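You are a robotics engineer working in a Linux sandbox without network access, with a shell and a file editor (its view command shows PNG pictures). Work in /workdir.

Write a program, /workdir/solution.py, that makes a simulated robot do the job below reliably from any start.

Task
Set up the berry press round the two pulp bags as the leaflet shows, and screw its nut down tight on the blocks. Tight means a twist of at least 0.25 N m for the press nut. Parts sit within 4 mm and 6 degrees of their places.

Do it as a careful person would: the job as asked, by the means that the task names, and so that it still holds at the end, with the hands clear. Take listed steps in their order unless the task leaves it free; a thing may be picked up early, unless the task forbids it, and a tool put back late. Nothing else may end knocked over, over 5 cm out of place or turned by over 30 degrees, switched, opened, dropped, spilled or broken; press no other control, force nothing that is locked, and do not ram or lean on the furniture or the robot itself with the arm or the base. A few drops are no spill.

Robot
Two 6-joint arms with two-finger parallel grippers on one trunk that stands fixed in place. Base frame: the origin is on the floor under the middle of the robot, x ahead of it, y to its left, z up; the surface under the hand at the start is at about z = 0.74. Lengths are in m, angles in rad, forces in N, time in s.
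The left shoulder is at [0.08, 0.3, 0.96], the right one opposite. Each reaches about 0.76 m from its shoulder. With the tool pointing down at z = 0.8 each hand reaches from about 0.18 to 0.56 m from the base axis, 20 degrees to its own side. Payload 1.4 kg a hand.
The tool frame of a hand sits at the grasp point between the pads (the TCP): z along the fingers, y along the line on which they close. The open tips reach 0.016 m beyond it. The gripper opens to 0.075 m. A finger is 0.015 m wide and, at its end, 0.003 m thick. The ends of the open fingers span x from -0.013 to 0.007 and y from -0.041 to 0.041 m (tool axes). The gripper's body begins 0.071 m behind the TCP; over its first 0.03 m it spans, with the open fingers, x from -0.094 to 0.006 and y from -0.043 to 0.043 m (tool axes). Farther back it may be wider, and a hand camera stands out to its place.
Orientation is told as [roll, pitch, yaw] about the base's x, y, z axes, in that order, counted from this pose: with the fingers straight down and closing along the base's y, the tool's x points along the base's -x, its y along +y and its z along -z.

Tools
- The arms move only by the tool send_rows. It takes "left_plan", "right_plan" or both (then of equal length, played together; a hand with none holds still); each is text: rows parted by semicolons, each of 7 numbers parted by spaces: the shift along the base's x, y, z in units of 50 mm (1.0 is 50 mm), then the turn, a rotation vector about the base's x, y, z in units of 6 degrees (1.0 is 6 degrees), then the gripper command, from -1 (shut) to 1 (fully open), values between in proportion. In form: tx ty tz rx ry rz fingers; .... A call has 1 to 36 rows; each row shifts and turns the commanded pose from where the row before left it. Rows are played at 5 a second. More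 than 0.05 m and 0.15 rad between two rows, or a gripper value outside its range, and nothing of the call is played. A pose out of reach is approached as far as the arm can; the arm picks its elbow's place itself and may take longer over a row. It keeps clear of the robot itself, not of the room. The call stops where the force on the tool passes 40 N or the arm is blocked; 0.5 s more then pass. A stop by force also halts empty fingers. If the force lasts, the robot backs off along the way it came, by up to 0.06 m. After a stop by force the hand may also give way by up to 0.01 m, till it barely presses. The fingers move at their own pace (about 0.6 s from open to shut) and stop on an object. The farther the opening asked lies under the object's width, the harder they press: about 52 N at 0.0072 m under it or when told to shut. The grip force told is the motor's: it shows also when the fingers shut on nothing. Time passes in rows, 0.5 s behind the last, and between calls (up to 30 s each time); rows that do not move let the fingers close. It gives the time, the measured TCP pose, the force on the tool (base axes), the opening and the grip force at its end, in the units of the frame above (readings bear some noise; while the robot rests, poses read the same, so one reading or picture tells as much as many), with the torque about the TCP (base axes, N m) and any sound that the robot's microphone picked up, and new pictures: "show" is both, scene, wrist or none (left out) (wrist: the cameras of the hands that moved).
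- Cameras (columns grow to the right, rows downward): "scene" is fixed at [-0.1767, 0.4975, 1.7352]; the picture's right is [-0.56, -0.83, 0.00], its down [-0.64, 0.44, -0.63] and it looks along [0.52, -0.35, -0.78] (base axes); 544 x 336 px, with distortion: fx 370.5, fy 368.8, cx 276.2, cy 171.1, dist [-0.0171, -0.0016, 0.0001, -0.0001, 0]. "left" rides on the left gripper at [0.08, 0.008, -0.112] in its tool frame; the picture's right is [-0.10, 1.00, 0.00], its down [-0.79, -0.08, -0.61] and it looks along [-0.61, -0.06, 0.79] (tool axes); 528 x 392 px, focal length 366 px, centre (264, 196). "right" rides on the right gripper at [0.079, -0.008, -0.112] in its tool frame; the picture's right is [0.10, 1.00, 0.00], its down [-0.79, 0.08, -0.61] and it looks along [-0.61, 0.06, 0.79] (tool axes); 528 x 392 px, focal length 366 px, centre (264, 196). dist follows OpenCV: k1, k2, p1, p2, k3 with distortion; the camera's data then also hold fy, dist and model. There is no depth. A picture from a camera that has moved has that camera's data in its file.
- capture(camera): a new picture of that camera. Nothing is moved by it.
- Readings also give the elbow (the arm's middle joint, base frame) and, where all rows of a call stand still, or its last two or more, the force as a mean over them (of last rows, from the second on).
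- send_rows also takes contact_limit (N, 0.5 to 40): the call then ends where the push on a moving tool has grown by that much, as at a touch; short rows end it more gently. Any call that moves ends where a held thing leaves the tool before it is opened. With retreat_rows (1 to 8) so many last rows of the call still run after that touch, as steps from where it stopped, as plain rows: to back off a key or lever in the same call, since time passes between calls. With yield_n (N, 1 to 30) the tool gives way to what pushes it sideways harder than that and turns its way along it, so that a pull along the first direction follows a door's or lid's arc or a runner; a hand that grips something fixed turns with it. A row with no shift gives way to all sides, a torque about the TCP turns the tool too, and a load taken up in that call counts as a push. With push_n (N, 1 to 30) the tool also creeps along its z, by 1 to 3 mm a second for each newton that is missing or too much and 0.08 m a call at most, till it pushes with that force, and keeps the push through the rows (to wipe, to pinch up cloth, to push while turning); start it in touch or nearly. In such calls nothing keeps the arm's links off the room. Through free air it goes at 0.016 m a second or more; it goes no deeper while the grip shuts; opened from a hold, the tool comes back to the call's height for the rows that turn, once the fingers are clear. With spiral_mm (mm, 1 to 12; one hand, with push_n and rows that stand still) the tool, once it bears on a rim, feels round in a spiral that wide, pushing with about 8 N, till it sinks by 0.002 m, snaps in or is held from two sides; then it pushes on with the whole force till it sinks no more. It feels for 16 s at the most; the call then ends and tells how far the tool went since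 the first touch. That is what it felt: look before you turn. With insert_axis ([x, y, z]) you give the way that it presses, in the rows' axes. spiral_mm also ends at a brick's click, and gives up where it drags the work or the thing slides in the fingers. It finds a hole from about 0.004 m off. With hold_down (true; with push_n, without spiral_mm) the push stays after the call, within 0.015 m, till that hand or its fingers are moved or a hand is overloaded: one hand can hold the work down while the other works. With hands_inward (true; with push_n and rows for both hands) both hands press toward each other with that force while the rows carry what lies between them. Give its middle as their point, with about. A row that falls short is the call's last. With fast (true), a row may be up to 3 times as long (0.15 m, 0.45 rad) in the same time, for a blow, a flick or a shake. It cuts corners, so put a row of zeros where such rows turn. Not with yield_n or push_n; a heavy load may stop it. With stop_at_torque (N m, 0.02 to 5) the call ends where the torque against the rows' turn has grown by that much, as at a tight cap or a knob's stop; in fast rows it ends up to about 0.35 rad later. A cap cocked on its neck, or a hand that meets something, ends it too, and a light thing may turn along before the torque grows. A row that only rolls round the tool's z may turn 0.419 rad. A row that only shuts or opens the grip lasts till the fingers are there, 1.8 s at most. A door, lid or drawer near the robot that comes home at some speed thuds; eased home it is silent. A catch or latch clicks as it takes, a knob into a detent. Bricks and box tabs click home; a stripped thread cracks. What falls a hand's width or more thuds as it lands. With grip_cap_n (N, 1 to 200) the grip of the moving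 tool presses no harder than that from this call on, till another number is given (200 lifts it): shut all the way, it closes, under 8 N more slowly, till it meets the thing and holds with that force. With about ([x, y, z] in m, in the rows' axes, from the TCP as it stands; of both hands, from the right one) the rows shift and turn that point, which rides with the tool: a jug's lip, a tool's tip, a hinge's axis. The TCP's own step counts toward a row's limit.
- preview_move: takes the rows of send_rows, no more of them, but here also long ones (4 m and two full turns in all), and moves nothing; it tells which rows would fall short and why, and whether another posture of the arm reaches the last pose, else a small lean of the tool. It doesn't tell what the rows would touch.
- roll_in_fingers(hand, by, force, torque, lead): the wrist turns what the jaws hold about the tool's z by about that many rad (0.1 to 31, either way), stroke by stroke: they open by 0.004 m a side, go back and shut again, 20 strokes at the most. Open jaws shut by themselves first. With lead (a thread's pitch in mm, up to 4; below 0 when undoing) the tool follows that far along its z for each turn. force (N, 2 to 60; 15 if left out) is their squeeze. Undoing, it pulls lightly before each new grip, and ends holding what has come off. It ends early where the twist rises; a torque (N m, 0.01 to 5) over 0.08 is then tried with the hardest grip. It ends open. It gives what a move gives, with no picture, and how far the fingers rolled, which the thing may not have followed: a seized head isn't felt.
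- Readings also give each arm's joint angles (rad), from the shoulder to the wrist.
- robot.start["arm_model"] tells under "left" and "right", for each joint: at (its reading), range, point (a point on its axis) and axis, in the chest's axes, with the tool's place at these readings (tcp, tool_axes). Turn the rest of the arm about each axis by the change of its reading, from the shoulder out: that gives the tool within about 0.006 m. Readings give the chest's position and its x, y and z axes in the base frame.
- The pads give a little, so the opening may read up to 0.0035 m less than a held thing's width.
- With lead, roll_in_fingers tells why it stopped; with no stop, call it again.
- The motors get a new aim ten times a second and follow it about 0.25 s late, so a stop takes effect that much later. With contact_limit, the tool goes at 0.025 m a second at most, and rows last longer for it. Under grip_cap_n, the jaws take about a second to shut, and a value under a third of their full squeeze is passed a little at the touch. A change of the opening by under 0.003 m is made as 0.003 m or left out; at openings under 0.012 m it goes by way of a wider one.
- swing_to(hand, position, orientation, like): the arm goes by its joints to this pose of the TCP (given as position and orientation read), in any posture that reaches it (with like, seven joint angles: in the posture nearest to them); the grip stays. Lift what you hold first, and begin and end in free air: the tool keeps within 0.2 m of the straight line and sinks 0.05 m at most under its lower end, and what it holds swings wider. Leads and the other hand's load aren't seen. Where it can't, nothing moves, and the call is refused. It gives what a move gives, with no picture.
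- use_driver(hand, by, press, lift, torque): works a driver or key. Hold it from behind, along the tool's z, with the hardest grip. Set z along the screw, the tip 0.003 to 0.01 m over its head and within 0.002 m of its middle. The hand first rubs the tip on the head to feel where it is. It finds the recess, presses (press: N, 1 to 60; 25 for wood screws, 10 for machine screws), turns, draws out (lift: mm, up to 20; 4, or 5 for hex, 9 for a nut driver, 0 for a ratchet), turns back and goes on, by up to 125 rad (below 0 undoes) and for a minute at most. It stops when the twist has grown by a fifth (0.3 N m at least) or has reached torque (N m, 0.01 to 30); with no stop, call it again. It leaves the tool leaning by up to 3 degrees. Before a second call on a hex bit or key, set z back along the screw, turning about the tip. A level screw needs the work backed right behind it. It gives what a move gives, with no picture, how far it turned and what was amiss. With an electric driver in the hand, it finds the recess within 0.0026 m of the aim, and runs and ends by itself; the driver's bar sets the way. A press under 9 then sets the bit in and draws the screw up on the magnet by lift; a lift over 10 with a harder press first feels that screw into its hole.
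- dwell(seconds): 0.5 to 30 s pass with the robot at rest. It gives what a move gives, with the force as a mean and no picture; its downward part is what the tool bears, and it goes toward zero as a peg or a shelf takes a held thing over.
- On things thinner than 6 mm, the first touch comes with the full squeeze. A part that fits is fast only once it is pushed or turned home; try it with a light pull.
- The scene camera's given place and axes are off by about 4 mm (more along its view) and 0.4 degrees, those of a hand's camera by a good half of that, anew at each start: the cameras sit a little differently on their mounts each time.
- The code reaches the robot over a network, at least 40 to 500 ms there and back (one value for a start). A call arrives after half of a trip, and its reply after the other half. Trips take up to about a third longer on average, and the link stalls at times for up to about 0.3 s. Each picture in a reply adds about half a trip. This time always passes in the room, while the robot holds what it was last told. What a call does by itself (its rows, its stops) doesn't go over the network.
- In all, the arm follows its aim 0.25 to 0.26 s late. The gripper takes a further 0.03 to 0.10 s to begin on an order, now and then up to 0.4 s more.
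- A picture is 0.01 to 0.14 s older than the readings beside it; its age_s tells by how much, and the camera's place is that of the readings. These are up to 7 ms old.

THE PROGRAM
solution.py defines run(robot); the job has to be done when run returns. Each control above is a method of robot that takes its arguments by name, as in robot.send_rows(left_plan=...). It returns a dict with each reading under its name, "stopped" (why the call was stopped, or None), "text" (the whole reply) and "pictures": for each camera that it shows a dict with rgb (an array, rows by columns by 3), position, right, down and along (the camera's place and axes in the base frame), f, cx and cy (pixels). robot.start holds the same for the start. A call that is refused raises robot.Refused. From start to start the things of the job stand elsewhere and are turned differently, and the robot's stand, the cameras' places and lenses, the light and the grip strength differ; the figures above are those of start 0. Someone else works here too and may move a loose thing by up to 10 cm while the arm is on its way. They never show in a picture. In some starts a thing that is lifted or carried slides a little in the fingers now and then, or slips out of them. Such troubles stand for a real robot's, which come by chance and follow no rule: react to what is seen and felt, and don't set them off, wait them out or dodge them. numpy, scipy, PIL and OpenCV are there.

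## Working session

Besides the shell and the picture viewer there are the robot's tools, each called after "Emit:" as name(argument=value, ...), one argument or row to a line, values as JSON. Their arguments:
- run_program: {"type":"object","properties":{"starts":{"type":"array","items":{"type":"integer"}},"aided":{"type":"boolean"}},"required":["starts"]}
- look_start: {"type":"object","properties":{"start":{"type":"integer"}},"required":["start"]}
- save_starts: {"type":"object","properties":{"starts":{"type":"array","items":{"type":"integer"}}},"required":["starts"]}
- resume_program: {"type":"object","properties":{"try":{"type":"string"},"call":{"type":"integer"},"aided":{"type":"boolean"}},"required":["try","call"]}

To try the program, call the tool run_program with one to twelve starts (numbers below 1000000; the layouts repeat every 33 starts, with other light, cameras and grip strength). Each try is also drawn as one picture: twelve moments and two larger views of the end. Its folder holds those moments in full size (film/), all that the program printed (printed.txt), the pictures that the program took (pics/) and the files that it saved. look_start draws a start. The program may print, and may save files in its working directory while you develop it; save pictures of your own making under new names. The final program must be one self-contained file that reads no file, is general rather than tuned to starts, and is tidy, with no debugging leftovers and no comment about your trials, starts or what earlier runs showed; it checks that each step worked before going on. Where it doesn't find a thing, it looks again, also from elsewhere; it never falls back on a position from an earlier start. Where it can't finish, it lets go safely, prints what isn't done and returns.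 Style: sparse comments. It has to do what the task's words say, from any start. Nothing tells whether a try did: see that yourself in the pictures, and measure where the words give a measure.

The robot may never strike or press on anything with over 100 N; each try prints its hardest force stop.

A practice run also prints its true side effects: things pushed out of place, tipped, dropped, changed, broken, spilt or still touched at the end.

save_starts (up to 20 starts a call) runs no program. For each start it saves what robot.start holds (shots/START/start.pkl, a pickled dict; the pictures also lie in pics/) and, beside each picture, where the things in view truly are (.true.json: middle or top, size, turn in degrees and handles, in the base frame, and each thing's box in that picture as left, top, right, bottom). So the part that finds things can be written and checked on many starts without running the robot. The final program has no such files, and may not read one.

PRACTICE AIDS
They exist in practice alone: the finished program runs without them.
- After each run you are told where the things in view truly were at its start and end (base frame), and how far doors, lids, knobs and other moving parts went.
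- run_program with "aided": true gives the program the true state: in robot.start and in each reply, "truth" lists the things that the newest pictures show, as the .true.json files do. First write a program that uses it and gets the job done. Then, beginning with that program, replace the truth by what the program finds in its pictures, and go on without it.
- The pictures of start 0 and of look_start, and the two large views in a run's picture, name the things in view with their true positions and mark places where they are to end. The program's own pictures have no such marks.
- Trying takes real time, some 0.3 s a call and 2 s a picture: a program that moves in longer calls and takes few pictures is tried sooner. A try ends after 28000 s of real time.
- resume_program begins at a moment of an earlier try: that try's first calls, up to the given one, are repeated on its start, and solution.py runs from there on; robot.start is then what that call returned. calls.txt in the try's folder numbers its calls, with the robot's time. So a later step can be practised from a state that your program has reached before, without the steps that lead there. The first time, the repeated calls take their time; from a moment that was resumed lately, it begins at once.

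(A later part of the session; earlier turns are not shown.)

```bash
cd /workdir; ls -la src dev; wc -l src/*.py; cat solution.py; ls runs | tail -12
```

```text
dev:
total 827856
drwxr-xr-x 3 agent agent      4096 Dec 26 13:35 .
drwxr-xr-x 9 agent agent      4096 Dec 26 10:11 ..
drwxr-xr-x 2 agent agent      4096 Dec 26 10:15 __pycache__
-rw-r--r-- 1 agent agent 423733297 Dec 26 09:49 ba.pkl
-rw-r--r-- 1 agent agent      4174 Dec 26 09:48 ba.py
-rw-r--r-- 1 agent agent 423723809 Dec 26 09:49 ba2.pkl
-rw-r--r-- 1 agent agent      1137 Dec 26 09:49 ba2.py
-rw-r--r-- 1 agent agent      7138 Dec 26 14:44 dbg.py
-rw-r--r-- 1 agent agent       299 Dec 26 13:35 ed.py
-rw-r--r-- 1 agent agent       712 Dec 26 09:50 err.py
-rw-r--r-- 1 agent agent      2397 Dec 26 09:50 err2.py
-rw-r--r-- 1 agent agent      1699 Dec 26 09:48 fit0.py
-rw-r--r-- 1 agent agent      1212 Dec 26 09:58 fr.py
-rw-r--r-- 1 agent agent      2023 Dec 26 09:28 kin.py
-rw-r--r-- 1 agent agent     65449 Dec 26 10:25 layouts.pkl
-rw-r--r-- 1 agent agent      1397 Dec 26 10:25 layouts.py
-rw-r--r-- 1 agent agent       507 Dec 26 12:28 leaf.py
-rwxr-xr-x 1 agent agent       428 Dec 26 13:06 lg.sh
-rw-r--r-- 1 agent agent      2325 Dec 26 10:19 lib.py
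-rw-r--r-- 1 agent agent       888 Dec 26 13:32 map.py
-rw-r--r-- 1 agent agent      5724 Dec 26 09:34 mot0.py
-rw-r--r-- 1 agent agent       878 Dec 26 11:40 mot1.py
-rw-r--r-- 1 agent agent      1525 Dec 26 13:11 off.py
-rw-r--r-- 1 agent agent       775 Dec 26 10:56 ov.py
-rw-r--r-- 1 agent agent      1620 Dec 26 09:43 p1_base.py
-rw-r--r-- 1 agent agent      7955 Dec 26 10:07 p2_mesh.py
-rw-r--r-- 1 agent agent      3655 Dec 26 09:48 p4_view.py
-rw-r--r-- 1 agent agent      4346 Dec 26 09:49 par.py
-rw-r--r-- 1 agent agent      2016 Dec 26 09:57 room.py
-rw-r--r-- 1 agent agent       857 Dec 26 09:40 show.py
-rw-r--r-- 1 agent agent      2290 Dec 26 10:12 surv.py
-rw-r--r-- 1 agent agent       600 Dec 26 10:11 t1.py
-rw-r--r-- 1 agent agent       772 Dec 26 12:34 t10.py
-rw-r--r-- 1 agent agent       463 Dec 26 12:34 t11.py
-rw-r--r-- 1 agent agent      1101 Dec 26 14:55 t12.py
-rw-r--r-- 1 agent agent       640 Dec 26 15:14 t13.py
-rw-r--r-- 1 agent agent      1083 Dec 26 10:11 t2.py
-rw-r--r-- 1 agent agent       658 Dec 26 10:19 t3.py
-rw-r--r-- 1 agent agent      3267 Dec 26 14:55 t4.py
-rw-r--r-- 1 agent agent      1859 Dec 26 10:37 t5.py
-rw-r--r-- 1 agent agent       681 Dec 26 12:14 t6.py
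-rw-r--r-- 1 agent agent       750 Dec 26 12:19 t7.py
-rw-r--r-- 1 agent agent      1367 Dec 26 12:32 t8.py
-rw-r--r-- 1 agent agent      1290 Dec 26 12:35 t9.py

src:
total 132
drwxr-xr-x 2 agent agent  4096 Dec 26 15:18 .
drwxr-xr-x 9 agent agent  4096 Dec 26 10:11 ..
-rw-r--r-- 1 agent agent  2808 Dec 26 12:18 p1_base.py
-rw-r--r-- 1 agent agent  8839 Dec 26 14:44 p2_mesh.py
-rw-r--r-- 1 agent agent  4773 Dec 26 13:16 p3_shapes.py
-rw-r--r-- 1 agent agent  3965 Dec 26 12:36 p4_view.py
-rw-r--r-- 1 agent agent  6316 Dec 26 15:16 p5_arm.py
-rw-r--r-- 1 agent agent  4688 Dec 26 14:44 p6_drive.py
-rw-r--r-- 1 agent agent  9133 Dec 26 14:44 p7_scene.py
-rw-r--r-- 1 agent agent  9776 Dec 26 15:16 p8_find.py
-rw-r--r-- 1 agent agent 25948 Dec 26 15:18 p90_plan.py
-rw-r--r-- 1 agent agent  3605 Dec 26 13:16 p91_goals.py
-rw-r--r-- 1 agent agent 21358 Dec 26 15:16 p92_job.py
   111 src/p1_base.py
   169 src/p2_mesh.py
   107 src/p3_shapes.py
    80 src/p4_view.py
   114 src/p5_arm.py
    92 src/p6_drive.py
   181 src/p7_scene.py
   184 src/p8_find.py
   421 src/p90_plan.py
    72 src/p91_goals.py
   427 src/p92_job.py
  1958 total
exec(open('/workdir/dev/dbg.py').read())
def run(robot): go(robot)
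023_start33
023_start35
023_start37
023_start64
024_start21
024_start22
024_start27
024_start66
025_start12
025_start21
025_start26
025_start66
```

```bash
cd /workdir; cat dev/dbg.py; cat dev/lg.sh; cat src/p1_base.py
```

```text
exec(open('/workdir/dev/lib.py').read())
import traceback, os
class Tap:
    def __init__(s, r): s.r = r; s.start = r.start; s.Refused = r.Refused; s.n = 0; s.truth = {}; s.last = r.start; s.rec = []
    def __getattr__(s, k):
        def f(**kw):
            o = getattr(s.r, k)(**kw); s.n += 1
            if 'left_position' in o: s.last = o
            s.truth = o.get('truth') or s.truth
            return o
        return f
def tilt(G): return round(math.acos(np.clip(-G[2,2],-1,1))/DEG)
def f6(g): return '[%.1f %.1f %.1f|%.1f %.1f %.1f]' % (*(g[:3]*1e3), *(g[3:]/DEG))
def desc(t): T = t.where(); return '%s(%d,%d,%d y%d l%d)' % (t.kind, *np.round(t.middle() * 1e3), yaw_of(T) / DEG, lean_of(T) / DEG)
_trial = trial; LOG = [print]
def trial(scene, shots, kind, T, cov=STANDING):
    r = _trial(scene, shots, kind, T, cov); LOG[0]('    trial', kind, np.round(apply(r[1], SHAPES[kind].centre) * 1e3), 'y%d l%d %.2f' % (yaw_of(r[1]) / DEG, lean_of(r[1]) / DEG, r[0])); return r
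class Dbg(Job):
    def __init__(s, robot):
        s.tap = Tap(robot); super().__init__(s.tap); s.t0 = time.time(); s.logf = open('log.txt', 'w'); os.makedirs('ov', exist_ok=True); os.makedirs('st', exist_ok=True)
        s.mot = []; send = s.driver.send; LOG[0] = s.log
        def logged(commands, look=False, **o):
            pre = {a: (a.q.copy(), a.command.copy(), a.bias.copy()) for a in commands}; r = send(commands, look, **o)
            for a, c in commands.items(): s.mot.append(dict(n=s.tap.n, side=a.side, pre=pre[a], cmd=c, q=a.q.copy(), load=a.load and a.load.kind, com=a.load and apply(a.load.T, a.load.shape.centre), F=r.get(a.side + '_mean force', r[a.side + '_contact_force']), M=r[a.side + '_wrist_torque']))
            extra = [l for l in r['text'].split('\n') if 'sound' in l or 'microphone' in l or 'stopped' in l or 'reach' in l or 'left the' in l or 'heard' in l]
            if extra: s.log('  TEXT', extra)
            return r
        s.driver.send = logged
    def log(s, *a): print('c%d %ds' % (s.tap.n, time.time()-s.t0), *a, file=s.logf, flush=True)
    def see(s, shots):
        before = {t: t.T for t in s.scene.things}
        fits = super().see(shots)
        for sh in shots[:2]:
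            cv2.imwrite('ov/%03d_%s.jpg' % (s.tap.n, sh.arm.side), picture(s.scene, sh, 1)[..., ::-1], [1, 92]); cv2.imwrite('ov/%03d_%s_raw.jpg' % (s.tap.n, sh.arm.side), sh.view.rgb[..., ::-1], [1, 97])
        t = getattr(s, 'focus', None)
        if t in fits: s.log('  see', ''.join(sh.arm.side[0] for sh in shots), t.kind, 'n%d e%.2f c%.2f' % (fits[t].count, fits[t].edges, fits[t].colour), f6(gap(before[t], t.T)),
              ' '.join('BAD:%s' % x.kind for x, f in fits.items() if f.bad))
        return fits
    def follow(s, arm, corners, pace, look=False, **o):
        r = super().follow(arm, corners, pace, look, **o)
        s.log('  move', arm.side[0], len(corners), f6(gap(arm.hand(np.array(corners[-1])), arm.hand())), 'F', np.round(s.tap.last[arm.side + '_contact_force']), 'op %.1f' % (arm.opening*1e3))
        return r
    def tour(s, jitter):
        shots = super().tour(jitter)
        pickle.dump([(sh.arm.side, {a.side: v for a, v in sh.stance.items()}, dict(rgb=sh.view.rgb, f=sh.view.f, cx=sh.view.cx, cy=sh.view.cy)) for sh in shots], open('st/tour%03d.pkl' % s.tap.n, 'wb')); s.save()
        return shots
    def survey(s):
        s.log('SURVEY'); s.focus = None
        try: super().survey()
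        finally: s.log('FOUND', s.scene.table is not None and s.scene.table.ravel(), ' '.join(map(desc, s.scene.things)))
    def recover(s):
        s.log('RECOVER', getattr(s, 'why', '')); super().recover()
    def guard(s, f, *a):
        s.save()
        try: return f(*a)
        except Setback as e: s.why = str(e); raise
    def install(s, kind): return s.guard(super().install, kind)
    def screw_down(s): return s.guard(super().screw_down)
    def forget(s, thing): s.log('FORGET', desc(thing)); super().forget(thing)
    def pick(s, arm, thing, G, width, *a):
        s.focus = thing
        s.log('PICK', desc(thing), arm.side, 'grip', np.round(G[:3, 3]*1e3), 'tilt', tilt(G), 'width %.1f' % (width*1e3))
        return super().pick(arm, thing, G, width, *a)
    def put(s, arm, sites):
        thing = s.focus = arm.load; site = sites[0]; s.log('PUT', thing.kind, site.side, site.where()[:3, 3], 'cost %.1f' % site.cost)
        super().put(arm, sites)
        R = min((x.rest() for x in sites), key=lambda R: norm(gap(R, thing.T)))
        s.log('RESULT', thing.kind, f6(gap(R, thing.T)), 'misfit %.2f' % misfit(s.scene, thing, site.side) if site.side else 'stop')
    def shove(s, thing):
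        s.focus = thing; s.log('SHOVE', desc(thing)); r = super().shove(thing); s.log('SHOVED', r, desc(thing)); return r
    def set_upright(s, thing):
        s.focus = thing; s.log('SHOVE-UPRIGHT', desc(thing)); r = super().set_upright(thing); s.log('SHOVED', r, desc(thing)); return r
    def stroke(s, nut, hard):
        s.focus = nut; k = len(s.mot); r = super().stroke(nut, hard)
        s.log('STROKE', s.cranking.side[0], 'hard' * hard, r, 'play %.2f' % (s.play(nut) * 1e3), desc(nut), 'F', [int(norm(np.array(m['F']))) for m in s.mot[k:] if len(m['cmd']) == 4]); return r
    def let_go(s, arm, T):
        s.log('  let go', f6(gap(T, arm.load.where()))); return super().let_go(arm, T)
    def save(s):
        pickle.dump(s.mot, open('mot.pkl', 'wb')); d = s.driver
        pickle.dump(dict(call=s.tap.n, arms=[{k: v for k, v in a.__dict__.items() if k not in ('load','view')} for a in s.arms], P=s.scene.P, table=s.scene.table, tone=[d.tone[a] for a in s.arms], hints=s.hints,
                         things=[(t.kind, t.T, t.slot, t.side, t.tries) for t in s.scene.things]), open('st/%03d.pkl' % s.tap.n, 'wb'))
    def load(s, path, live=True):
        o = pickle.load(open(path, 'rb'))
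        for a, v, t in zip(s.arms, o['arms'], o['tone']): a.__dict__.update(v); s.driver.tone[a] = t
        s.tap.n = o['call']
        for a in s.arms:
            if live: s.driver.capture(a)
        s.scene.P, s.scene.table, s.hints = o['P'], o['table'], o.get('hints', s.hints); s.scene.things = []
        for k, T, slot, side, *tries in o['things']:
            t = Thing(k, T, slot); t.side = side; t.tries = (tries or [0])[0]; s.scene.things.append(t)
        s.scene.posture = {a: a.q for a in s.arms}
        if live:
            rec = s.recover
            def once(): s.recover = rec
            s.recover = once
def go(robot, start=None, state=None):
    if state: robot.start = pickle.load(open('/workdir/shots/%d/start.pkl' % start, 'rb')) if isinstance(start, int) else pickle.load(open(start, 'rb'))
    pickle.dump({k: v for k, v in robot.start.items()}, open('start.pkl', 'wb'))
    j = Dbg(robot)
    try:
        if state: j.load(state)
        j.work(); j.withdraw(); j.report()
        print('misfits', ' '.join('%s %.2f' % (t.kind[:3], misfit(j.scene, t, t.side)) for t in j.scene.things if t.side), '| real %ds' % (time.time() - j.t0))
    except Exception as e:
        j.log(traceback.format_exc()); print('CRASH', traceback.format_exc()[-500:])
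    j.save()
    return j
#!/bin/bash
# lg.sh run [from to]  : outline, or all lines between two calls
f=$(ls -d /workdir/runs/$1*)/log.txt
if [ -z "$2" ]; then grep -E 'PICK|RESULT|RECOVER|FORGET|TEXT|SHOVE|Error|STROKE . hard' $f | sed -E 's/ +/ /g; s/ [0-9]+s / /; s/ width.*//; s/\. / /g' | cut -c1-${W:-150}
else awk -v a=$2 -v b=$3 '{c=substr($1,2)+0; if(c>=a&&c<=b)print}' $f | sed -E 's/ +/ /g; s/ [0-9]+s / /; s/\. / /g' | cut -c1-${W:-170}; fi
"""Sets up the berry press as its leaflet shows, and screws the nut down.

Models of the parts are matched to the edges in the wrist pictures. One Kalman filter keeps the parts' poses
and the arms' calibration, and every grip and path is chosen by checking reach and clearance against them.
"""
import itertools
import math

import cv2
import numpy as np
from scipy.linalg import block_diag
from scipy.spatial import cKDTree
from scipy.spatial.transform import Rotation

MM = 1e-3
DEG = math.pi / 180
TABLE = 0.74
SIDES = ("left", "right")
X, Y, UP = np.eye(3)
DOWN = np.diag([-1.0, 1.0, -1.0])


class Setback(Exception):
    """A step went wrong in a way that a fresh look and a new try may mend."""


# ---------------------------------------------------------------- geometry

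def rot(v):
    v = np.array(v, float)
    return Rotation.from_rotvec(v.reshape(-1, 3)).as_matrix().reshape(v.shape + (3,))


def turn(axis, angle):
    K = np.cross(np.eye(3), axis)
    return np.eye(3) + np.multiply.outer(np.sin(angle), K) + np.multiply.outer(1 - np.cos(angle), K @ K)


def rotvec(R):
    return Rotation.from_matrix(R.reshape(-1, 3, 3)).as_rotvec().reshape(R.shape[:-1])


def pose(R=np.eye(3), p=(0, 0, 0)):
    T = np.zeros(np.broadcast_shapes(R.shape[:-2], np.shape(p)[:-1]) + (4, 4))
    T[..., :3, :3], T[..., :3, 3], T[..., 3, 3] = R, p, 1
    return T


def flat(x, y, z, yaw=0.0):
    return pose(turn(UP, yaw), np.stack(np.broadcast_arrays(x, y, z), -1))


def inv(T):
    R = T[..., :3, :3].swapaxes(-1, -2)
    return pose(R, -(R @ T[..., :3, 3:])[..., 0])


def apply(T, P):
    return P @ T[..., :3, :3].swapaxes(-1, -2) + (T[..., :3, 3] if np.ndim(P) == 1 else T[..., None, :3, 3])


def shifted(T, d):
    return pose(T[..., :3, :3], T[..., :3, 3] + d)


def nudged(T, d):
    return pose(rot(d[..., 3:]) @ T[..., :3, :3], T[..., :3, 3] + d[..., :3])


def gap(A, B):
    """The shift and turn that take pose A to pose B."""
    return np.concatenate([B[..., :3, 3] - A[..., :3, 3], rotvec(B[..., :3, :3] @ A[..., :3, :3].swapaxes(-1, -2))], -1)


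def between(A, B, count):
    return nudged(A, np.linspace(0, 1, count)[:, None] * gap(A, B))


def azimuth(v):
    return math.atan2(v[1], v[0])


def yaw_of(T):
    return azimuth(T[:, 0])


def lean_of(T):
    return math.acos(np.clip(T[2, 2], -1, 1))


def wrap(a):
    return (a + math.pi) % (2 * math.pi) - math.pi


def norm(v):
    return np.linalg.norm(v, axis=-1)


def unit(v):
    return v / np.maximum(norm(v), 1e-12)[..., None]


def carried(arm):
    """Takes a twist about one point to the same twist about a point `arm` away."""
    A = np.eye(6)
    A[:3, 3:] = np.cross(arm, np.eye(3))
    return A


def spread(shift, angle):
    return np.diag(np.r_[np.broadcast_to(shift, 3) * MM, np.broadcast_to(angle, 3) * DEG] ** 2)
```

```bash
cd /workdir; cat src/p2_mesh.py src/p3_shapes.py src/p4_view.py src/p5_arm.py
```

```text
# ---------------------------------------------------------------- meshes

BLUE, RED, PURPLE, WOOD, BRASS, DARK, WHITE, UNSEEN, STEEL = range(9)


def prism(outline, z0, z1):
    return np.array([[(x, y, z) for x, y in outline] for z in (z0, z1)], float)


def box(x0, x1, y0, y1, z0, z1):
    return prism([(x0, y0), (x1, y0), (x1, y1), (x0, y1)], z0, z1)


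def lathe(profile, n):
    a = np.arange(n) * 2 * math.pi / n
    return np.array([np.c_[r * np.cos(a), r * np.sin(a), np.full(n, z)] for r, z in profile])


def moved(rings, p=(0, 0, 0), degrees=(0, 0, 0)):
    return rings @ rot(np.multiply(degrees, DEG)).T + p


class Shape:
    """A mesh made of solids; each solid is a stack of closed rings (in mm) and a material."""

    def __init__(self, solids):
        verts, quads, edges, owner, stuff, first = [], [], [], [], [], [0]
        for k, (rings, material) in enumerate(solids):
            rings = np.concatenate([rings[:1] * 0 + rings[0].mean(0), rings, rings[:1] * 0 + rings[-1].mean(0)]) * MM
            m, n = rings.shape[:2]
            v = np.arange(m * n).reshape(m, n)
            w = np.roll(v, -1, 1)
            q = np.stack([v[:-1], w[:-1], w[1:], v[1:]], -1).reshape(-1, 4)
            P = rings.reshape(-1, 3)[q]
            if (np.cross(P[:, 2] - P[:, 0], P[:, 3] - P[:, 1]) * P.mean(1)).sum() < 0:
                q = q[:, ::-1]
            f = v[:-1] + first[-1]
            v0 = sum(map(len, verts))
            edges += [np.stack([v[1:-1] + v0, w[1:-1] + v0, f[:-1], f[1:]], -1).reshape(-1, 4),
                      np.stack([v[1:-2] + v0, v[2:-1] + v0, f[1:-1], np.roll(f, 1, 1)[1:-1]], -1).reshape(-1, 4)]
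            verts.append(rings.reshape(-1, 3))
            quads.append(q + v0)
            owner += [k] * len(q)
            stuff += [material] * len(q)
            first.append(first[-1] + len(q))
        self.verts, self.quads, self.edges = np.vstack(verts), np.vstack(quads), np.vstack(edges)
        self.owner, self.stuff, self.first = np.array(owner), np.array(stuff), first
        P = self.verts[self.quads]
        self.cross = np.cross(P[:, 2] - P[:, 0], P[:, 3] - P[:, 1])
        self.normals, self.middles = unit(self.cross), P.mean(1)
        self.sharp = (self.normals[self.edges[:, 2]] * self.normals[self.edges[:, 3]]).sum(1) < 0.6
        self.lo, self.hi = self.verts.min(0), self.verts.max(0)
        self.centre = (self.lo + self.hi) / 2
        self.radius = norm(self.verts - self.centre).max()
        self.balance = 0.75 * np.average(self.middles, 0, (self.cross * self.middles).sum(1))
        self.clouds, self.tree = {}, None
        corners = self.verts[self.edges[self.sharp, :2]]
        step = max(4 * MM, self.radius / 16)
        line = np.vstack([np.linspace(a, b, int(3 * norm(b - a) / step) + 2) for a, b in corners])
        line = line[np.unique(np.floor(line / step), axis=0, return_index=True)[1]]
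        self.probes = np.vstack([line, self.cloud(self.radius / 5)[0]])

    def cloud(self, step):
        """Evenly spread surface points, with their normals and materials."""
        if step not in self.clouds:
            rng = np.random.default_rng(0)
            area = norm(self.cross) / 2
            f = rng.choice(len(area), int(8 * area.sum() / step ** 2) + 50, p=area / area.sum())
            s, t = rng.random((2, len(f), 1))
            a, b, c, d = self.verts[self.quads[f]].transpose(1, 0, 2)
            P = (a * (1 - s) + b * s) * (1 - t) + (d * (1 - s) + c * s) * t
            cell = np.c_[np.floor(P / step), np.round(self.normals[f] * 0.7)]
            keep = np.unique(cell, axis=0, return_index=True)[1]
            self.clouds[step] = P[keep], self.normals[f[keep]], self.stuff[f[keep]]
        return self.clouds[step]

    def distance(self, P, far):
        if self.tree is None:
            self.tree = cKDTree(self.cloud(max(1.2 * MM, self.radius / 70))[0], balanced_tree=False)
        d = np.full(P.shape[:-1], far)
        near = ((P > self.lo - far) & (P < self.hi + far)).all(-1)
        d[near] = np.minimum(self.tree.query(P[near], eps=0.1, distance_upper_bound=far)[0], far)
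        return d


class Render:
    """What a camera sees of some (shape, pose) pairs: a face per pixel, and the visible edges."""

    def __init__(self, view, eye, things):
        self.view, self.things = view, things
        h, w = view.size
        self.face = np.full((h, w), -1, np.int32)
        self.near = np.zeros((h, w), np.float32)
        self.seen, planes, stuff, thing, solid, base = {}, [], [], [], [], 0
        us, vs = (np.arange(w, dtype=np.float32) - view.cx) / view.f, (np.arange(h, dtype=np.float32) - view.cy) / view.f
        for k, (shape, T) in enumerate(things):
            M = inv(eye) @ T
            c = apply(M, shape.centre)
            if (abs(c[0]) - c[2] * w / 2 / view.f > 1.3 * shape.radius
                    or abs(c[1]) - c[2] * h / 2 / view.f > 1.2 * shape.radius):
                continue
            V, N, C = apply(M, shape.verts), shape.normals @ M[:3, :3].T, apply(M, shape.middles)
            offset = (N * C).sum(1)
            front = offset < -1e-7
            plane = (N / np.where(front, offset, -1.0)[:, None]).astype(np.float32)
            pix = np.clip(view.project(V), -3000, 3000)[shape.quads]
            drawn = (front & (V[shape.quads, 2].min(1) > 0.008) & (pix.max(1) > 0).all(1) & (pix.min(1) < (w, h)).all(1))
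            for a, b in zip(shape.first, shape.first[1:]):
                fs = a + np.flatnonzero(drawn[a:b])
                if not len(fs):
                    continue
                fs = fs[np.argsort(-norm(C[fs]))]
                x0, y0 = np.maximum(pix[fs].min((0, 1)), 0).astype(int)
                x1, y1 = np.minimum(pix[fs].max((0, 1)) + 2, (w, h)).astype(int)
                ids = np.full((y1 - y0, x1 - x0), -1, np.int32)
                for f, poly in zip(fs.tolist(), np.round((pix[fs] - (x0, y0)) * 8).astype(np.int32)):
                    cv2.fillConvexPoly(ids, poly, f, 8, 3)
                near = plane[ids, 0] * us[x0:x1] + plane[ids, 1] * vs[y0:y1, None] + plane[ids, 2]
                near = np.minimum(near, 1 / V[shape.quads[fs], 2].min())
                win = (ids >= 0) & (near > self.near[y0:y1, x0:x1])
                self.near[y0:y1, x0:x1][win] = near[win]
                self.face[y0:y1, x0:x1][win] = ids[win] + base
            self.seen[k] = V, C, front, base
            planes.append(plane)
            stuff.append(shape.stuff)
            thing.append(np.full(len(N), k))
            solid.append(shape.owner + base)
            base += len(N)
        self.planes = np.vstack(planes + [np.zeros((1, 3))])
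        self.stuff = np.concatenate(stuff + [[BLUE]])
        self.thing = np.concatenate(thing + [[-1]])
        self.solid = np.concatenate(solid + [[-1]])

    def at(self, pix):
        h, w = self.view.size
        return self.face[np.clip(np.round(pix[:, 1]).astype(int), 0, h - 1), np.clip(np.round(pix[:, 0]).astype(int), 0, w - 1)]

    def edges(self, k, step=4.0):
        """Points on thing k's visible edges: own coordinates, outward picture normals, materials within and without."""
        if k not in self.seen:
            return None
        shape, view = self.things[k][0], self.view
        V, C, front, base = self.seen[k]
        E = shape.edges
        fa, fb = front[E[:, 2]], front[E[:, 3]]
        E = E[((fa != fb) | (fa & shape.sharp)) & (V[E[:, :2], 2].min(1) > 0.02) & (shape.stuff[E[:, 2]] != UNSEEN)]
        A, B = view.project(V[E[:, 0]]), view.project(V[E[:, 1]])
        count = np.diff(np.floor(np.r_[0, np.cumsum(np.minimum(norm(B - A), 800))] / step)).astype(int)
        i = np.repeat(np.arange(len(E)), count)
        t = ((np.arange(len(i)) - np.repeat(np.cumsum(count) - count, count) + 0.5) / count[i])[:, None]
        E, along = E[i], unit(B - A)[i]
        P = V[E[:, 0]] * (1 - t) + V[E[:, 1]] * t
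        pix = view.project(P)
        own = np.where(front[E[:, 2]], E[:, 2], E[:, 3])
        n = along[:, ::-1] * (1, -1)
        n *= np.where(((view.project(C[own]) - pix) * n).sum(1) > 0, -1, 1)[:, None]
        inner, outer = self.at(pix - 1.8 * n), self.at(pix + 2.2 * n)
        ok = view.inside(pix, 3) & (self.solid[inner] == shape.owner[own] + base)
        for f in (np.where(self.solid[inner] == self.solid[outer], inner, -1), outer):
            ok &= (self.planes[f] * P).sum(1) * (1 - 0.005 / P[:, 2]) < 1
        ok &= self.stuff[outer] != UNSEEN
        if not ok.any():
            return None
        E, t = E[ok], t[ok]
        return dict(points=shape.verts[E[:, 0]] * (1 - t) + shape.verts[E[:, 1]] * t, normal=n[ok], ends=E[:, :2], t=t,
                    inner=shape.stuff[own[ok]], outer=self.stuff[outer[ok]], behind=self.thing[outer[ok]],
                    solid=shape.owner[own[ok]], rim=front[E[:, 2]] != front[E[:, 3]])



# ---------------------------------------------------------------- the things (mm)
# Half-round parts have their origin at the middle of their circle and bulge toward +x.

FLOOR, PLATFORM, SPINDLE_TOP = 38.5, 42.2, 193.0
BAG_HEIGHT, BOARD_HEIGHT, BLOCK_HEIGHT = 62.0, 36.0, 26.0
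SOCKET = np.array([11.5, 83.2, 79.5])
STAVES = (np.arange(8) - 3.5) * 22.0
SEATS = (-33, 33)
CORNERS = [(x, y, *(0, 0.6)[::k * x * y]) for x, y in ((1, 1), (-1, 1), (-1, -1), (1, -1)) for k in (1, -1)]
HANDLE_HEIGHT = 26.2


def segment(radius, chord, z):
    a = np.linspace(-1, 1, 17) * math.acos(chord / radius)
    return np.c_[radius * np.cos(a), radius * np.sin(a), np.full(17, z)]


def press_solids():
    yield lathe([(97.2, 34.2), (105.1, 54), (100.9, 54), (100.7, FLOOR)], 48), RED
    yield lathe([(63.8, FLOOR), (63.8, PLATFORM)], 40), RED
    yield box(-81.5, 81.5, -1.2, 1.2, FLOOR, 47.8), RED
    yield lathe([(7.5, PLATFORM), (7.5, SPINDLE_TOP - 4), (5.6, SPINDLE_TOP)], 16), STEEL
    yield moved(lathe([(7.8, 0), (7.8, 24.7)], 16), (-103.8, 0, 38.8), (0, -106, 0)), RED
    for a in (0, 120, 240):
        yield moved(box(78, 121.1, -13.9, 13.9, 0, 6.4), degrees=(0, 0, a)), RED
        yield moved(box(78, 88.4, -10.9, 10.9, 6.4, 34.2), degrees=(0, 0, a)), RED


def bag_solids():
    profile = [(7, 0.3), (3, 6), (0.8, 14), (0, 28), (0.2, 42), (1.2, 52), (3, 58), (9, BAG_HEIGHT)]
    yield np.array([segment(62.1 - inset, 9.9 + inset, z) for inset, z in profile]), PURPLE


def half_solids():
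    for a in STAVES:
        yield moved(box(66.2, 74.8, -10.5, 10.5, 0.5, 94.7), degrees=(0, 0, a)), WOOD
    for z in (14.2, 66.3):
        section = np.array([(74.8, 0, z), (77.7, 0, z), (77.7, 0, z + 12.1), (74.8, 0, z + 12.1)])
        yield np.array([moved(section, degrees=(0, 0, a)) for a in np.linspace(-85.4, 85.4, 17)]), DARK
    for sign in (-1, 1):
        yield moved(lathe([(6.8, -19.8), (6.8, 0), (4.6, 0), (4.6, -19)], 16), SOCKET * (1, sign, 1)), DARK


def board_solids():
    yield np.array([segment(63.1, 8.9, z) for z in (0.5, 14)]), WOOD
    yield box(25.4, 42.6, -40.7, 40.7, 14, 35.8), WOOD


def staple_solids():
    yield np.array([[(x * (16.8 - d - a), y * (5.1 - d - b), z) for x, y, a, b in CORNERS]
                    for d, z in ((0.6, 25), (0, 25.6), (0, 42.7), (0.6, 43.3))]), BRASS
    for x in (-11.1, 11.1):
        yield moved(lathe([(1.15, 0.15), (2.6, 4.2), (2.6, 25)], 10), (x, 0, 0)), STEEL


def nut_solids():
    yield lathe([(34.1, 0.3), (34.1, 5.9)], 32), DARK
    yield lathe([(16.9, 5.9), (16.9, 36), (8.2, 36), (8.2, 7)], 24), DARK
    ball = [(8.3 * math.cos(a * DEG), 53 + 8.3 * math.sin(a * DEG)) for a in (-25, 0, 25, 50, 75)]
    for a in (-90, 90):
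        yield moved(lathe([(5, 16), (5, 46.4)] + ball, 12), (0, 0, HANDLE_HEIGHT), (0, a, 0)), DARK


def holder_solids(loaded):
    yield box(-55.9, 55.9, -20, 20, 0.4, 27.9), WOOD
    for x in SEATS if loaded else ():
        yield box(x - 16.3, x + 16.3, -4.4, 4.4, 28, 47.8), BRASS


def leaflet_solids():
    yield np.array([[(x, -96, 3), (x, -93, 2), (x, 58, 263), (x, 55, 265)] for x in (-210, 210)], float), WHITE
    yield box(-210, 210, -94, 96, 0, 3), WHITE


def finger_solids(sign):
    rings = [(16, 7.5, -3, 0.2, 2), (6, 7.5, -12, 0, 4), (-12, 7.5, -25, 0.5, 7), (-40, 8, -52, 2.5, 18),
             (-53, 8.5, -74, 3.6, 23), (-62, 8.5, -92, 3.8, 23)]
    yield np.array([[(a, c, z), (a, d, z), (b, d, z), (b, c, z)] for z, a, b, c, d in rings]) * (1, sign, 1), DARK
    yield box(-92, 9, -36, 24, -72, -60) * (1, sign, 1), UNSEEN


def palm_solids():
    yield box(-94, 6, -44, 44, -88, -71), UNSEEN
    yield box(-92, -70, -16, 16, -112, -88), UNSEEN
    yield moved(lathe([(30, -192), (30, -88)], 12), (-44, 0, 0)), UNSEEN


def camera_solids(sign):
    yield moved(box(-16, 80, -4, 4, -126, -118), degrees=(0, 0, sign * 5)), UNSEEN
    yield moved(moved(box(-11, 11, -11, 11, -11, 11), degrees=(0, -37.7, 0)), (88, 0, -122), (0, 0, sign * 5.7)), UNSEEN


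def wrist_solids():
    yield moved(lathe([(33, 30), (33, 90)], 12), degrees=(0, 90, 0)), UNSEEN
    yield box(-35, 50, -38, 38, 30, 105), UNSEEN


SHAPES = {name: Shape(solids) for name, solids in dict(
    press=press_solids(), bag=bag_solids(), half=half_solids(), board=board_solids(), staple=staple_solids(),
    nut=nut_solids(), block=[(box(-54.8, 54.8, -12.8, 12.8, 0.5, 25.8), WOOD)], holder=holder_solids(False),
    loaded_holder=holder_solids(True), leaflet=leaflet_solids(),
    finger_a=finger_solids(1), finger_b=finger_solids(-1), palm=palm_solids(),
    left_camera=camera_solids(1), right_camera=camera_solids(-1), wrist=wrist_solids(),
    link=[(lathe([(42, -35), (42, 50), (34, 90), (34, 250)], 10), UNSEEN)],
    shelf=[(box(-80, 160, -430, 430, 830, 890), UNSEEN)]).items()}

# ---------------------------------------------------------------- pictures

# material, log(R/G), log(B/G), log brightness against the table, and the three spreads
COLOURS = [
    (BLUE, -0.17, 0.14, -0.1, 0.05, 0.05, 0.5),
    (RED, 0.95, 0.0, -0.5, 0.28, 0.08, 0.6),
    (PURPLE, 0.6, 0.42, -0.6, 0.2, 0.13, 0.6),
    (WOOD, 0.32, -0.4, -0.6, 0.09, 0.12, 0.6),
    (WOOD, 0.16, -0.33, 0.0, 0.06, 0.1, 0.5),
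    (BRASS, 0.28, -1.15, -0.3, 0.12, 0.35, 0.6),
    (BRASS, 0.01, -0.38, 0.55, 0.06, 0.22, 0.2),
    (DARK, -0.02, 0.0, -1.3, 0.07, 0.07, 0.55),
    (WHITE, 0.02, -0.04, 0.2, 0.06, 0.07, 0.4),
]


def tones(rgb):
    c = np.log(rgb.astype(np.float32) + 8)
    return np.dstack([c[..., 0] - c[..., 1], c[..., 2] - c[..., 1], c.mean(2)])


def table_tone(rgb, last=None):
    """The table's colour and brightness. It is the bluest thing in the first picture."""
    t = tones(cv2.resize(rgb, None, fx=0.25, fy=0.25, interpolation=cv2.INTER_AREA)).reshape(-1, 3)
    t = t[t[:, 2] > 3.9]
    if last is None:
        last = np.median(t[np.argsort(t[:, 0] - t[:, 1])[:1500]], 0)
    t = t[(np.abs(t[:, :2] - last[:2]) < 0.09).all(1)]
    return np.r_[np.median(t[:, :2], 0), np.percentile(t[:, 2], 65)] if len(t) > 600 else last


def camera_pose(picture):
    u, _, vt = np.linalg.svd(np.array([picture[k] for k in ("right", "down", "along")], float).T)
    return pose(u @ vt, picture["position"])


class View:
    def __init__(self, picture, tone):
        self.rgb = picture["rgb"]
        self.size = self.rgb.shape[:2]
        self.f, self.cx, self.cy = picture["f"], picture["cx"], picture["cy"]
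        self.smooth = cv2.GaussianBlur(self.rgb.astype(np.float32), (0, 0), 0.7)
        t = tones(self.smooth) - np.float32(tone - (COLOURS[0][1], COLOURS[0][2], 0))
        like = np.zeros(self.size + (8,), np.float32)
        for m, *row in COLOURS:
            mean, spread = np.float32(row[:3]), np.float32(row[3:])
            d = (((t - mean) / spread) ** 2).sum(2)
            like[..., m] += (1 + d / 8) ** -5.5 / spread.prod()
        like[..., UNSEEN] = 0.01
        self.chance = like / like.sum(2, keepdims=True)

    def project(self, P):
        return P[..., :2] / np.maximum(P[..., 2:], 1e-3) * self.f + (self.cx, self.cy)

    def inside(self, pix, margin=0):
        return ((pix >= margin) & (pix < np.array(self.size[::-1]) - 1 - margin)).all(-1)

    def matches(self, pix, edge, reach):
        """For each edge point, the strengths and offsets of the three best picture edges along its normal."""
        s = np.arange(-reach - 4, reach + 5)
        at = (pix[:, None] + s[:, None] * edge["normal"][:, None]).astype(np.float32)
        sample = lambda img: cv2.remap(img, at, None, cv2.INTER_LINEAR, borderMode=cv2.BORDER_REPLICATE)
        colour = sample(self.smooth)
        slope = norm(colour[:, 2:] - colour[:, :-2])[:, 2:-2]
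        level = colour.mean(2)[:, 4:-4]
        chance = np.concatenate([sample(self.chance[..., :4]), sample(self.chance[..., 4:])], 2)
        own = chance[np.arange(len(pix)), :, np.minimum(edge["inner"], UNSEEN)]
        before, after = (own[:, :-8] + own[:, 1:-7] + own[:, 2:-6]) / 3, (own[:, 8:] + own[:, 7:-1] + own[:, 6:-2]) / 3
        a, b, c = slope[:, :-2], slope[:, 1:-1], slope[:, 2:]
        strength = np.clip((b / (level + 25) - 0.03) / 0.15, 0, 1) * ((b >= a) & (b > c))
        alike = (edge["inner"] == edge["outer"]) | (edge["inner"] == STEEL)
        steel = (edge["inner"] == STEEL)[:, None]
        strength *= np.where(alike[:, None], 0.6 * np.where(steel, 0.7, np.minimum(before, after) + 0.15 * before),
                             np.clip(1.3 * (before - after), 0, 1) + 0.15 * before)
        offset = s[4:-4] + np.clip(0.5 * (a - c) / np.minimum(a - 2 * b + c, -1e-3), -0.5, 0.5)
        strength *= self.inside(at[:, 4:-4], 1)
        best = np.argsort(-strength, 1)[:, :3]
        return np.take_along_axis(strength, best, 1), np.take_along_axis(offset, best, 1)



# ---------------------------------------------------------------- the arms

BASE, OFFSET, GAIN, SAG, TOOL, MOUNT, DRIFT = (slice(i, i + 6) for i in range(0, 42, 6))
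CALIBRATION_SPREAD = np.r_[[3 * MM] * 3, [0.008] * 3, [0.012] * 6, [0.008] * 6, [0.02] * 6, [3 * MM] * 3, [0.04] * 3,
                           [2.5 * MM] * 3, [0.005] * 3, 0.001, 0.0015, 0.0015, 0.003, 0.003, 0.003]
STIFFNESS = np.array([330, 250, 250, 16.5, 16.5, 10])
WEIGHT = dict(bag=2.8, half=1.4, staple=0.4, board=0.5, block=0.4, nut=2.0)


class Arm:
    """Kinematics of one arm, as it reads itself and as it truly stands (by the calibration found so far)."""

    def __init__(self, start, side):
        model, joints = start["arm_model"][side], [0, 1, 3, 4, 5, 6]
        self.side, self.sign = side, 1 if side == "left" else -1
        self.limits, self.home = np.array(model["range"])[joints], np.array(model["at"])[joints]
        p, roll = np.array(model["point"])[joints], np.array(model["axis"][6])
        wrist = p[5] + roll * ((p[4] - p[5]) @ roll)
        self.foot = np.r_[p[0, :2], p[1, 2]] + start["chest position"]
        self.lengths = norm(p[1, :2] - p[0, :2]), norm(p[2] - p[1]), norm(p[3] - p[2]), norm(wrist - p[3])
        self.straight = self.home[2] - math.acos(unit(p[2] - p[1]) @ unit(p[3] - p[2]))
        self.wrist = np.array(model["tool_axes"]) @ (wrist - model["tcp"])
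        self.limits[2, 0], self.limits[4] = self.straight + 0.15, (0.25, math.pi - 0.25)
        self.calibration = np.zeros(42)
        self.update(start)
        self.camera = inv(self.read) @ camera_pose(start["pictures"][side])
        self.command, self.bias, self.asked = self.q.copy(), np.zeros(6), self.opening
        self.load = self.view = None

    def own(self, q):
        """This arm's version of a posture given for the left arm."""
        return np.array(q) if self.sign > 0 else np.multiply(q, (-1, 1, 1, 1, -1, -1)) + (0, 0, 0, 0, math.pi, 0)

    def update(self, reply):
        R = Rotation.from_euler("xyz", reply[self.side + "_orientation"]).as_matrix() @ DOWN
        self.read = pose(R, reply[self.side + "_position"])
        self.q, self.opening = self.inverse(self.read), reply[self.side + "_opening"]

    def forward(self, q):
        """Poses of the upper arm, forearm, wrist and tool."""
        q1, q2, q3, q4, q5, q6 = np.moveaxis(q, -1, 0)
        yaw = turn(UP, q1)
        upper, fore, wrist = (yaw @ turn(Y, a) for a in (q2, q2 + q3 - self.straight, q2 + q3 + q4 - math.pi))
        tool = wrist @ turn(X, math.pi / 2 - q5) @ turn(UP, -q6) @ DOWN
        steps = np.array([yaw[..., 0], upper[..., 2], fore[..., 2], -wrist[..., 2]])
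        p = self.foot + np.cumsum((steps.T * self.lengths).T, 0)
        return np.array([pose(upper, p[0]), pose(fore, p[1]), pose(wrist, p[3]), pose(tool, p[3] - tool @ self.wrist)])

    def inverse(self, T, least_bend=0.0):
        out, upper, fore, drop = self.lengths
        w = apply(T, self.wrist) - self.foot
        q1 = np.arctan2(w[..., 1], w[..., 0])
        M = turn(UP, -q1) @ T[..., :3, :3] @ DOWN
        pitch = np.arctan2(M[..., 0, 2], M[..., 2, 2])
        r, z = norm(w[..., :2]) - out + drop * np.sin(pitch), w[..., 2] + drop * np.cos(pitch)
        bend = np.arccos(np.clip((r * r + z * z - upper ** 2 - fore ** 2) / (2 * upper * fore), -1, math.cos(least_bend)))
        q2, q3 = np.arctan2(r, z) - np.arctan2(fore * np.sin(bend), upper + fore * np.cos(bend)), bend + self.straight
        return np.stack([q1, q2, q3, pitch + math.pi - q2 - q3, np.arccos(np.clip(-M[..., 1, 2], -1, 1)),
                         -np.arctan2(M[..., 1, 0], M[..., 1, 1])], -1)

    def misreading(self, q, c):
        upper, fore, wrist, tool = self.forward(q)
        weight = apply(tool, np.array([-0.044, 0, -0.08]))
        lever = [np.cross(F[..., :3, k], weight - F[..., :3, 3])[..., 2] for F, k in ((upper, 1), (fore, 1), (wrist, 1), (wrist, 0))]
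        lever = np.stack([0 * lever[0]] + lever + [0.1 * tool[..., 2, 1]], -1)
        return c[..., OFFSET] + c[..., DRIFT] + c[..., GAIN] * (q - self.home) + c[..., SAG] * lever

    def ends(self, c):
        return nudged(pose(p=self.foot), c[..., BASE]) @ pose(p=-self.foot), nudged(pose(), c[..., TOOL])

    def links(self, q, c=None):
        c = self.calibration if c is None else c
        base, tool = self.ends(c)
        links = base @ self.forward(q + self.misreading(q, c))
        links[3] = links[3] @ tool
        return links

    def hand(self, q=None):
        return self.links(self.q if q is None else q)[3]

    def eye(self, q, c=None):
        c = self.calibration if c is None else c
        return self.links(q, c)[3] @ nudged(self.camera, c[..., MOUNT])

    def reach(self, T):
        """The joint readings at which the hand truly has pose T."""
        base, tool = self.ends(self.calibration)
        q = self.inverse(inv(base) @ T @ inv(tool), 0.1)
        return q - self.misreading(q - self.misreading(q, self.calibration), self.calibration)

    def give(self, q, point, force):
        """How far the joints give way to a downward force at a point of the tool."""
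        height = apply(self.forward(q[..., None, :] + np.vstack([np.zeros(6), np.eye(6) * 1e-5]))[3], point)[..., 2]
        return force * (height[..., :1] - height[..., 1:]) * 1e5 / STIFFNESS

    def sag(self, q):
        return self.give(q, apply(self.load.T, self.load.shape.centre), WEIGHT[self.load.kind]) if self.load else 0.0

    def slack(self, q):
        return np.minimum(q - self.limits[:, 0], self.limits[:, 1] - q).min(-1)

    def raised(self, q, rise, pull):
        """The posture with the hand that much higher and nearer to the shoulder, as far as the joints allow."""
        shift = rise * UP - pull * np.array([math.cos(q[0]), math.sin(q[0]), 0])
        return np.clip(self.inverse(shifted(self.forward(q)[3], shift), 0.3), self.limits[:, 0] + 0.04, self.limits[:, 1] - 0.04)

    def bodies(self, q, opening):
        upper, fore, wrist, tool = self.links(q)
        finger = np.multiply.outer(opening / 2, Y)
        parts = [("finger_a", tool @ pose(p=finger)), ("finger_b", tool @ pose(p=-finger)), ("palm", tool),
                 (self.side + "_camera", tool), ("wrist", wrist), ("link", fore), ("link", upper)]
        return [(SHAPES[name], T) for name, T in parts]
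```

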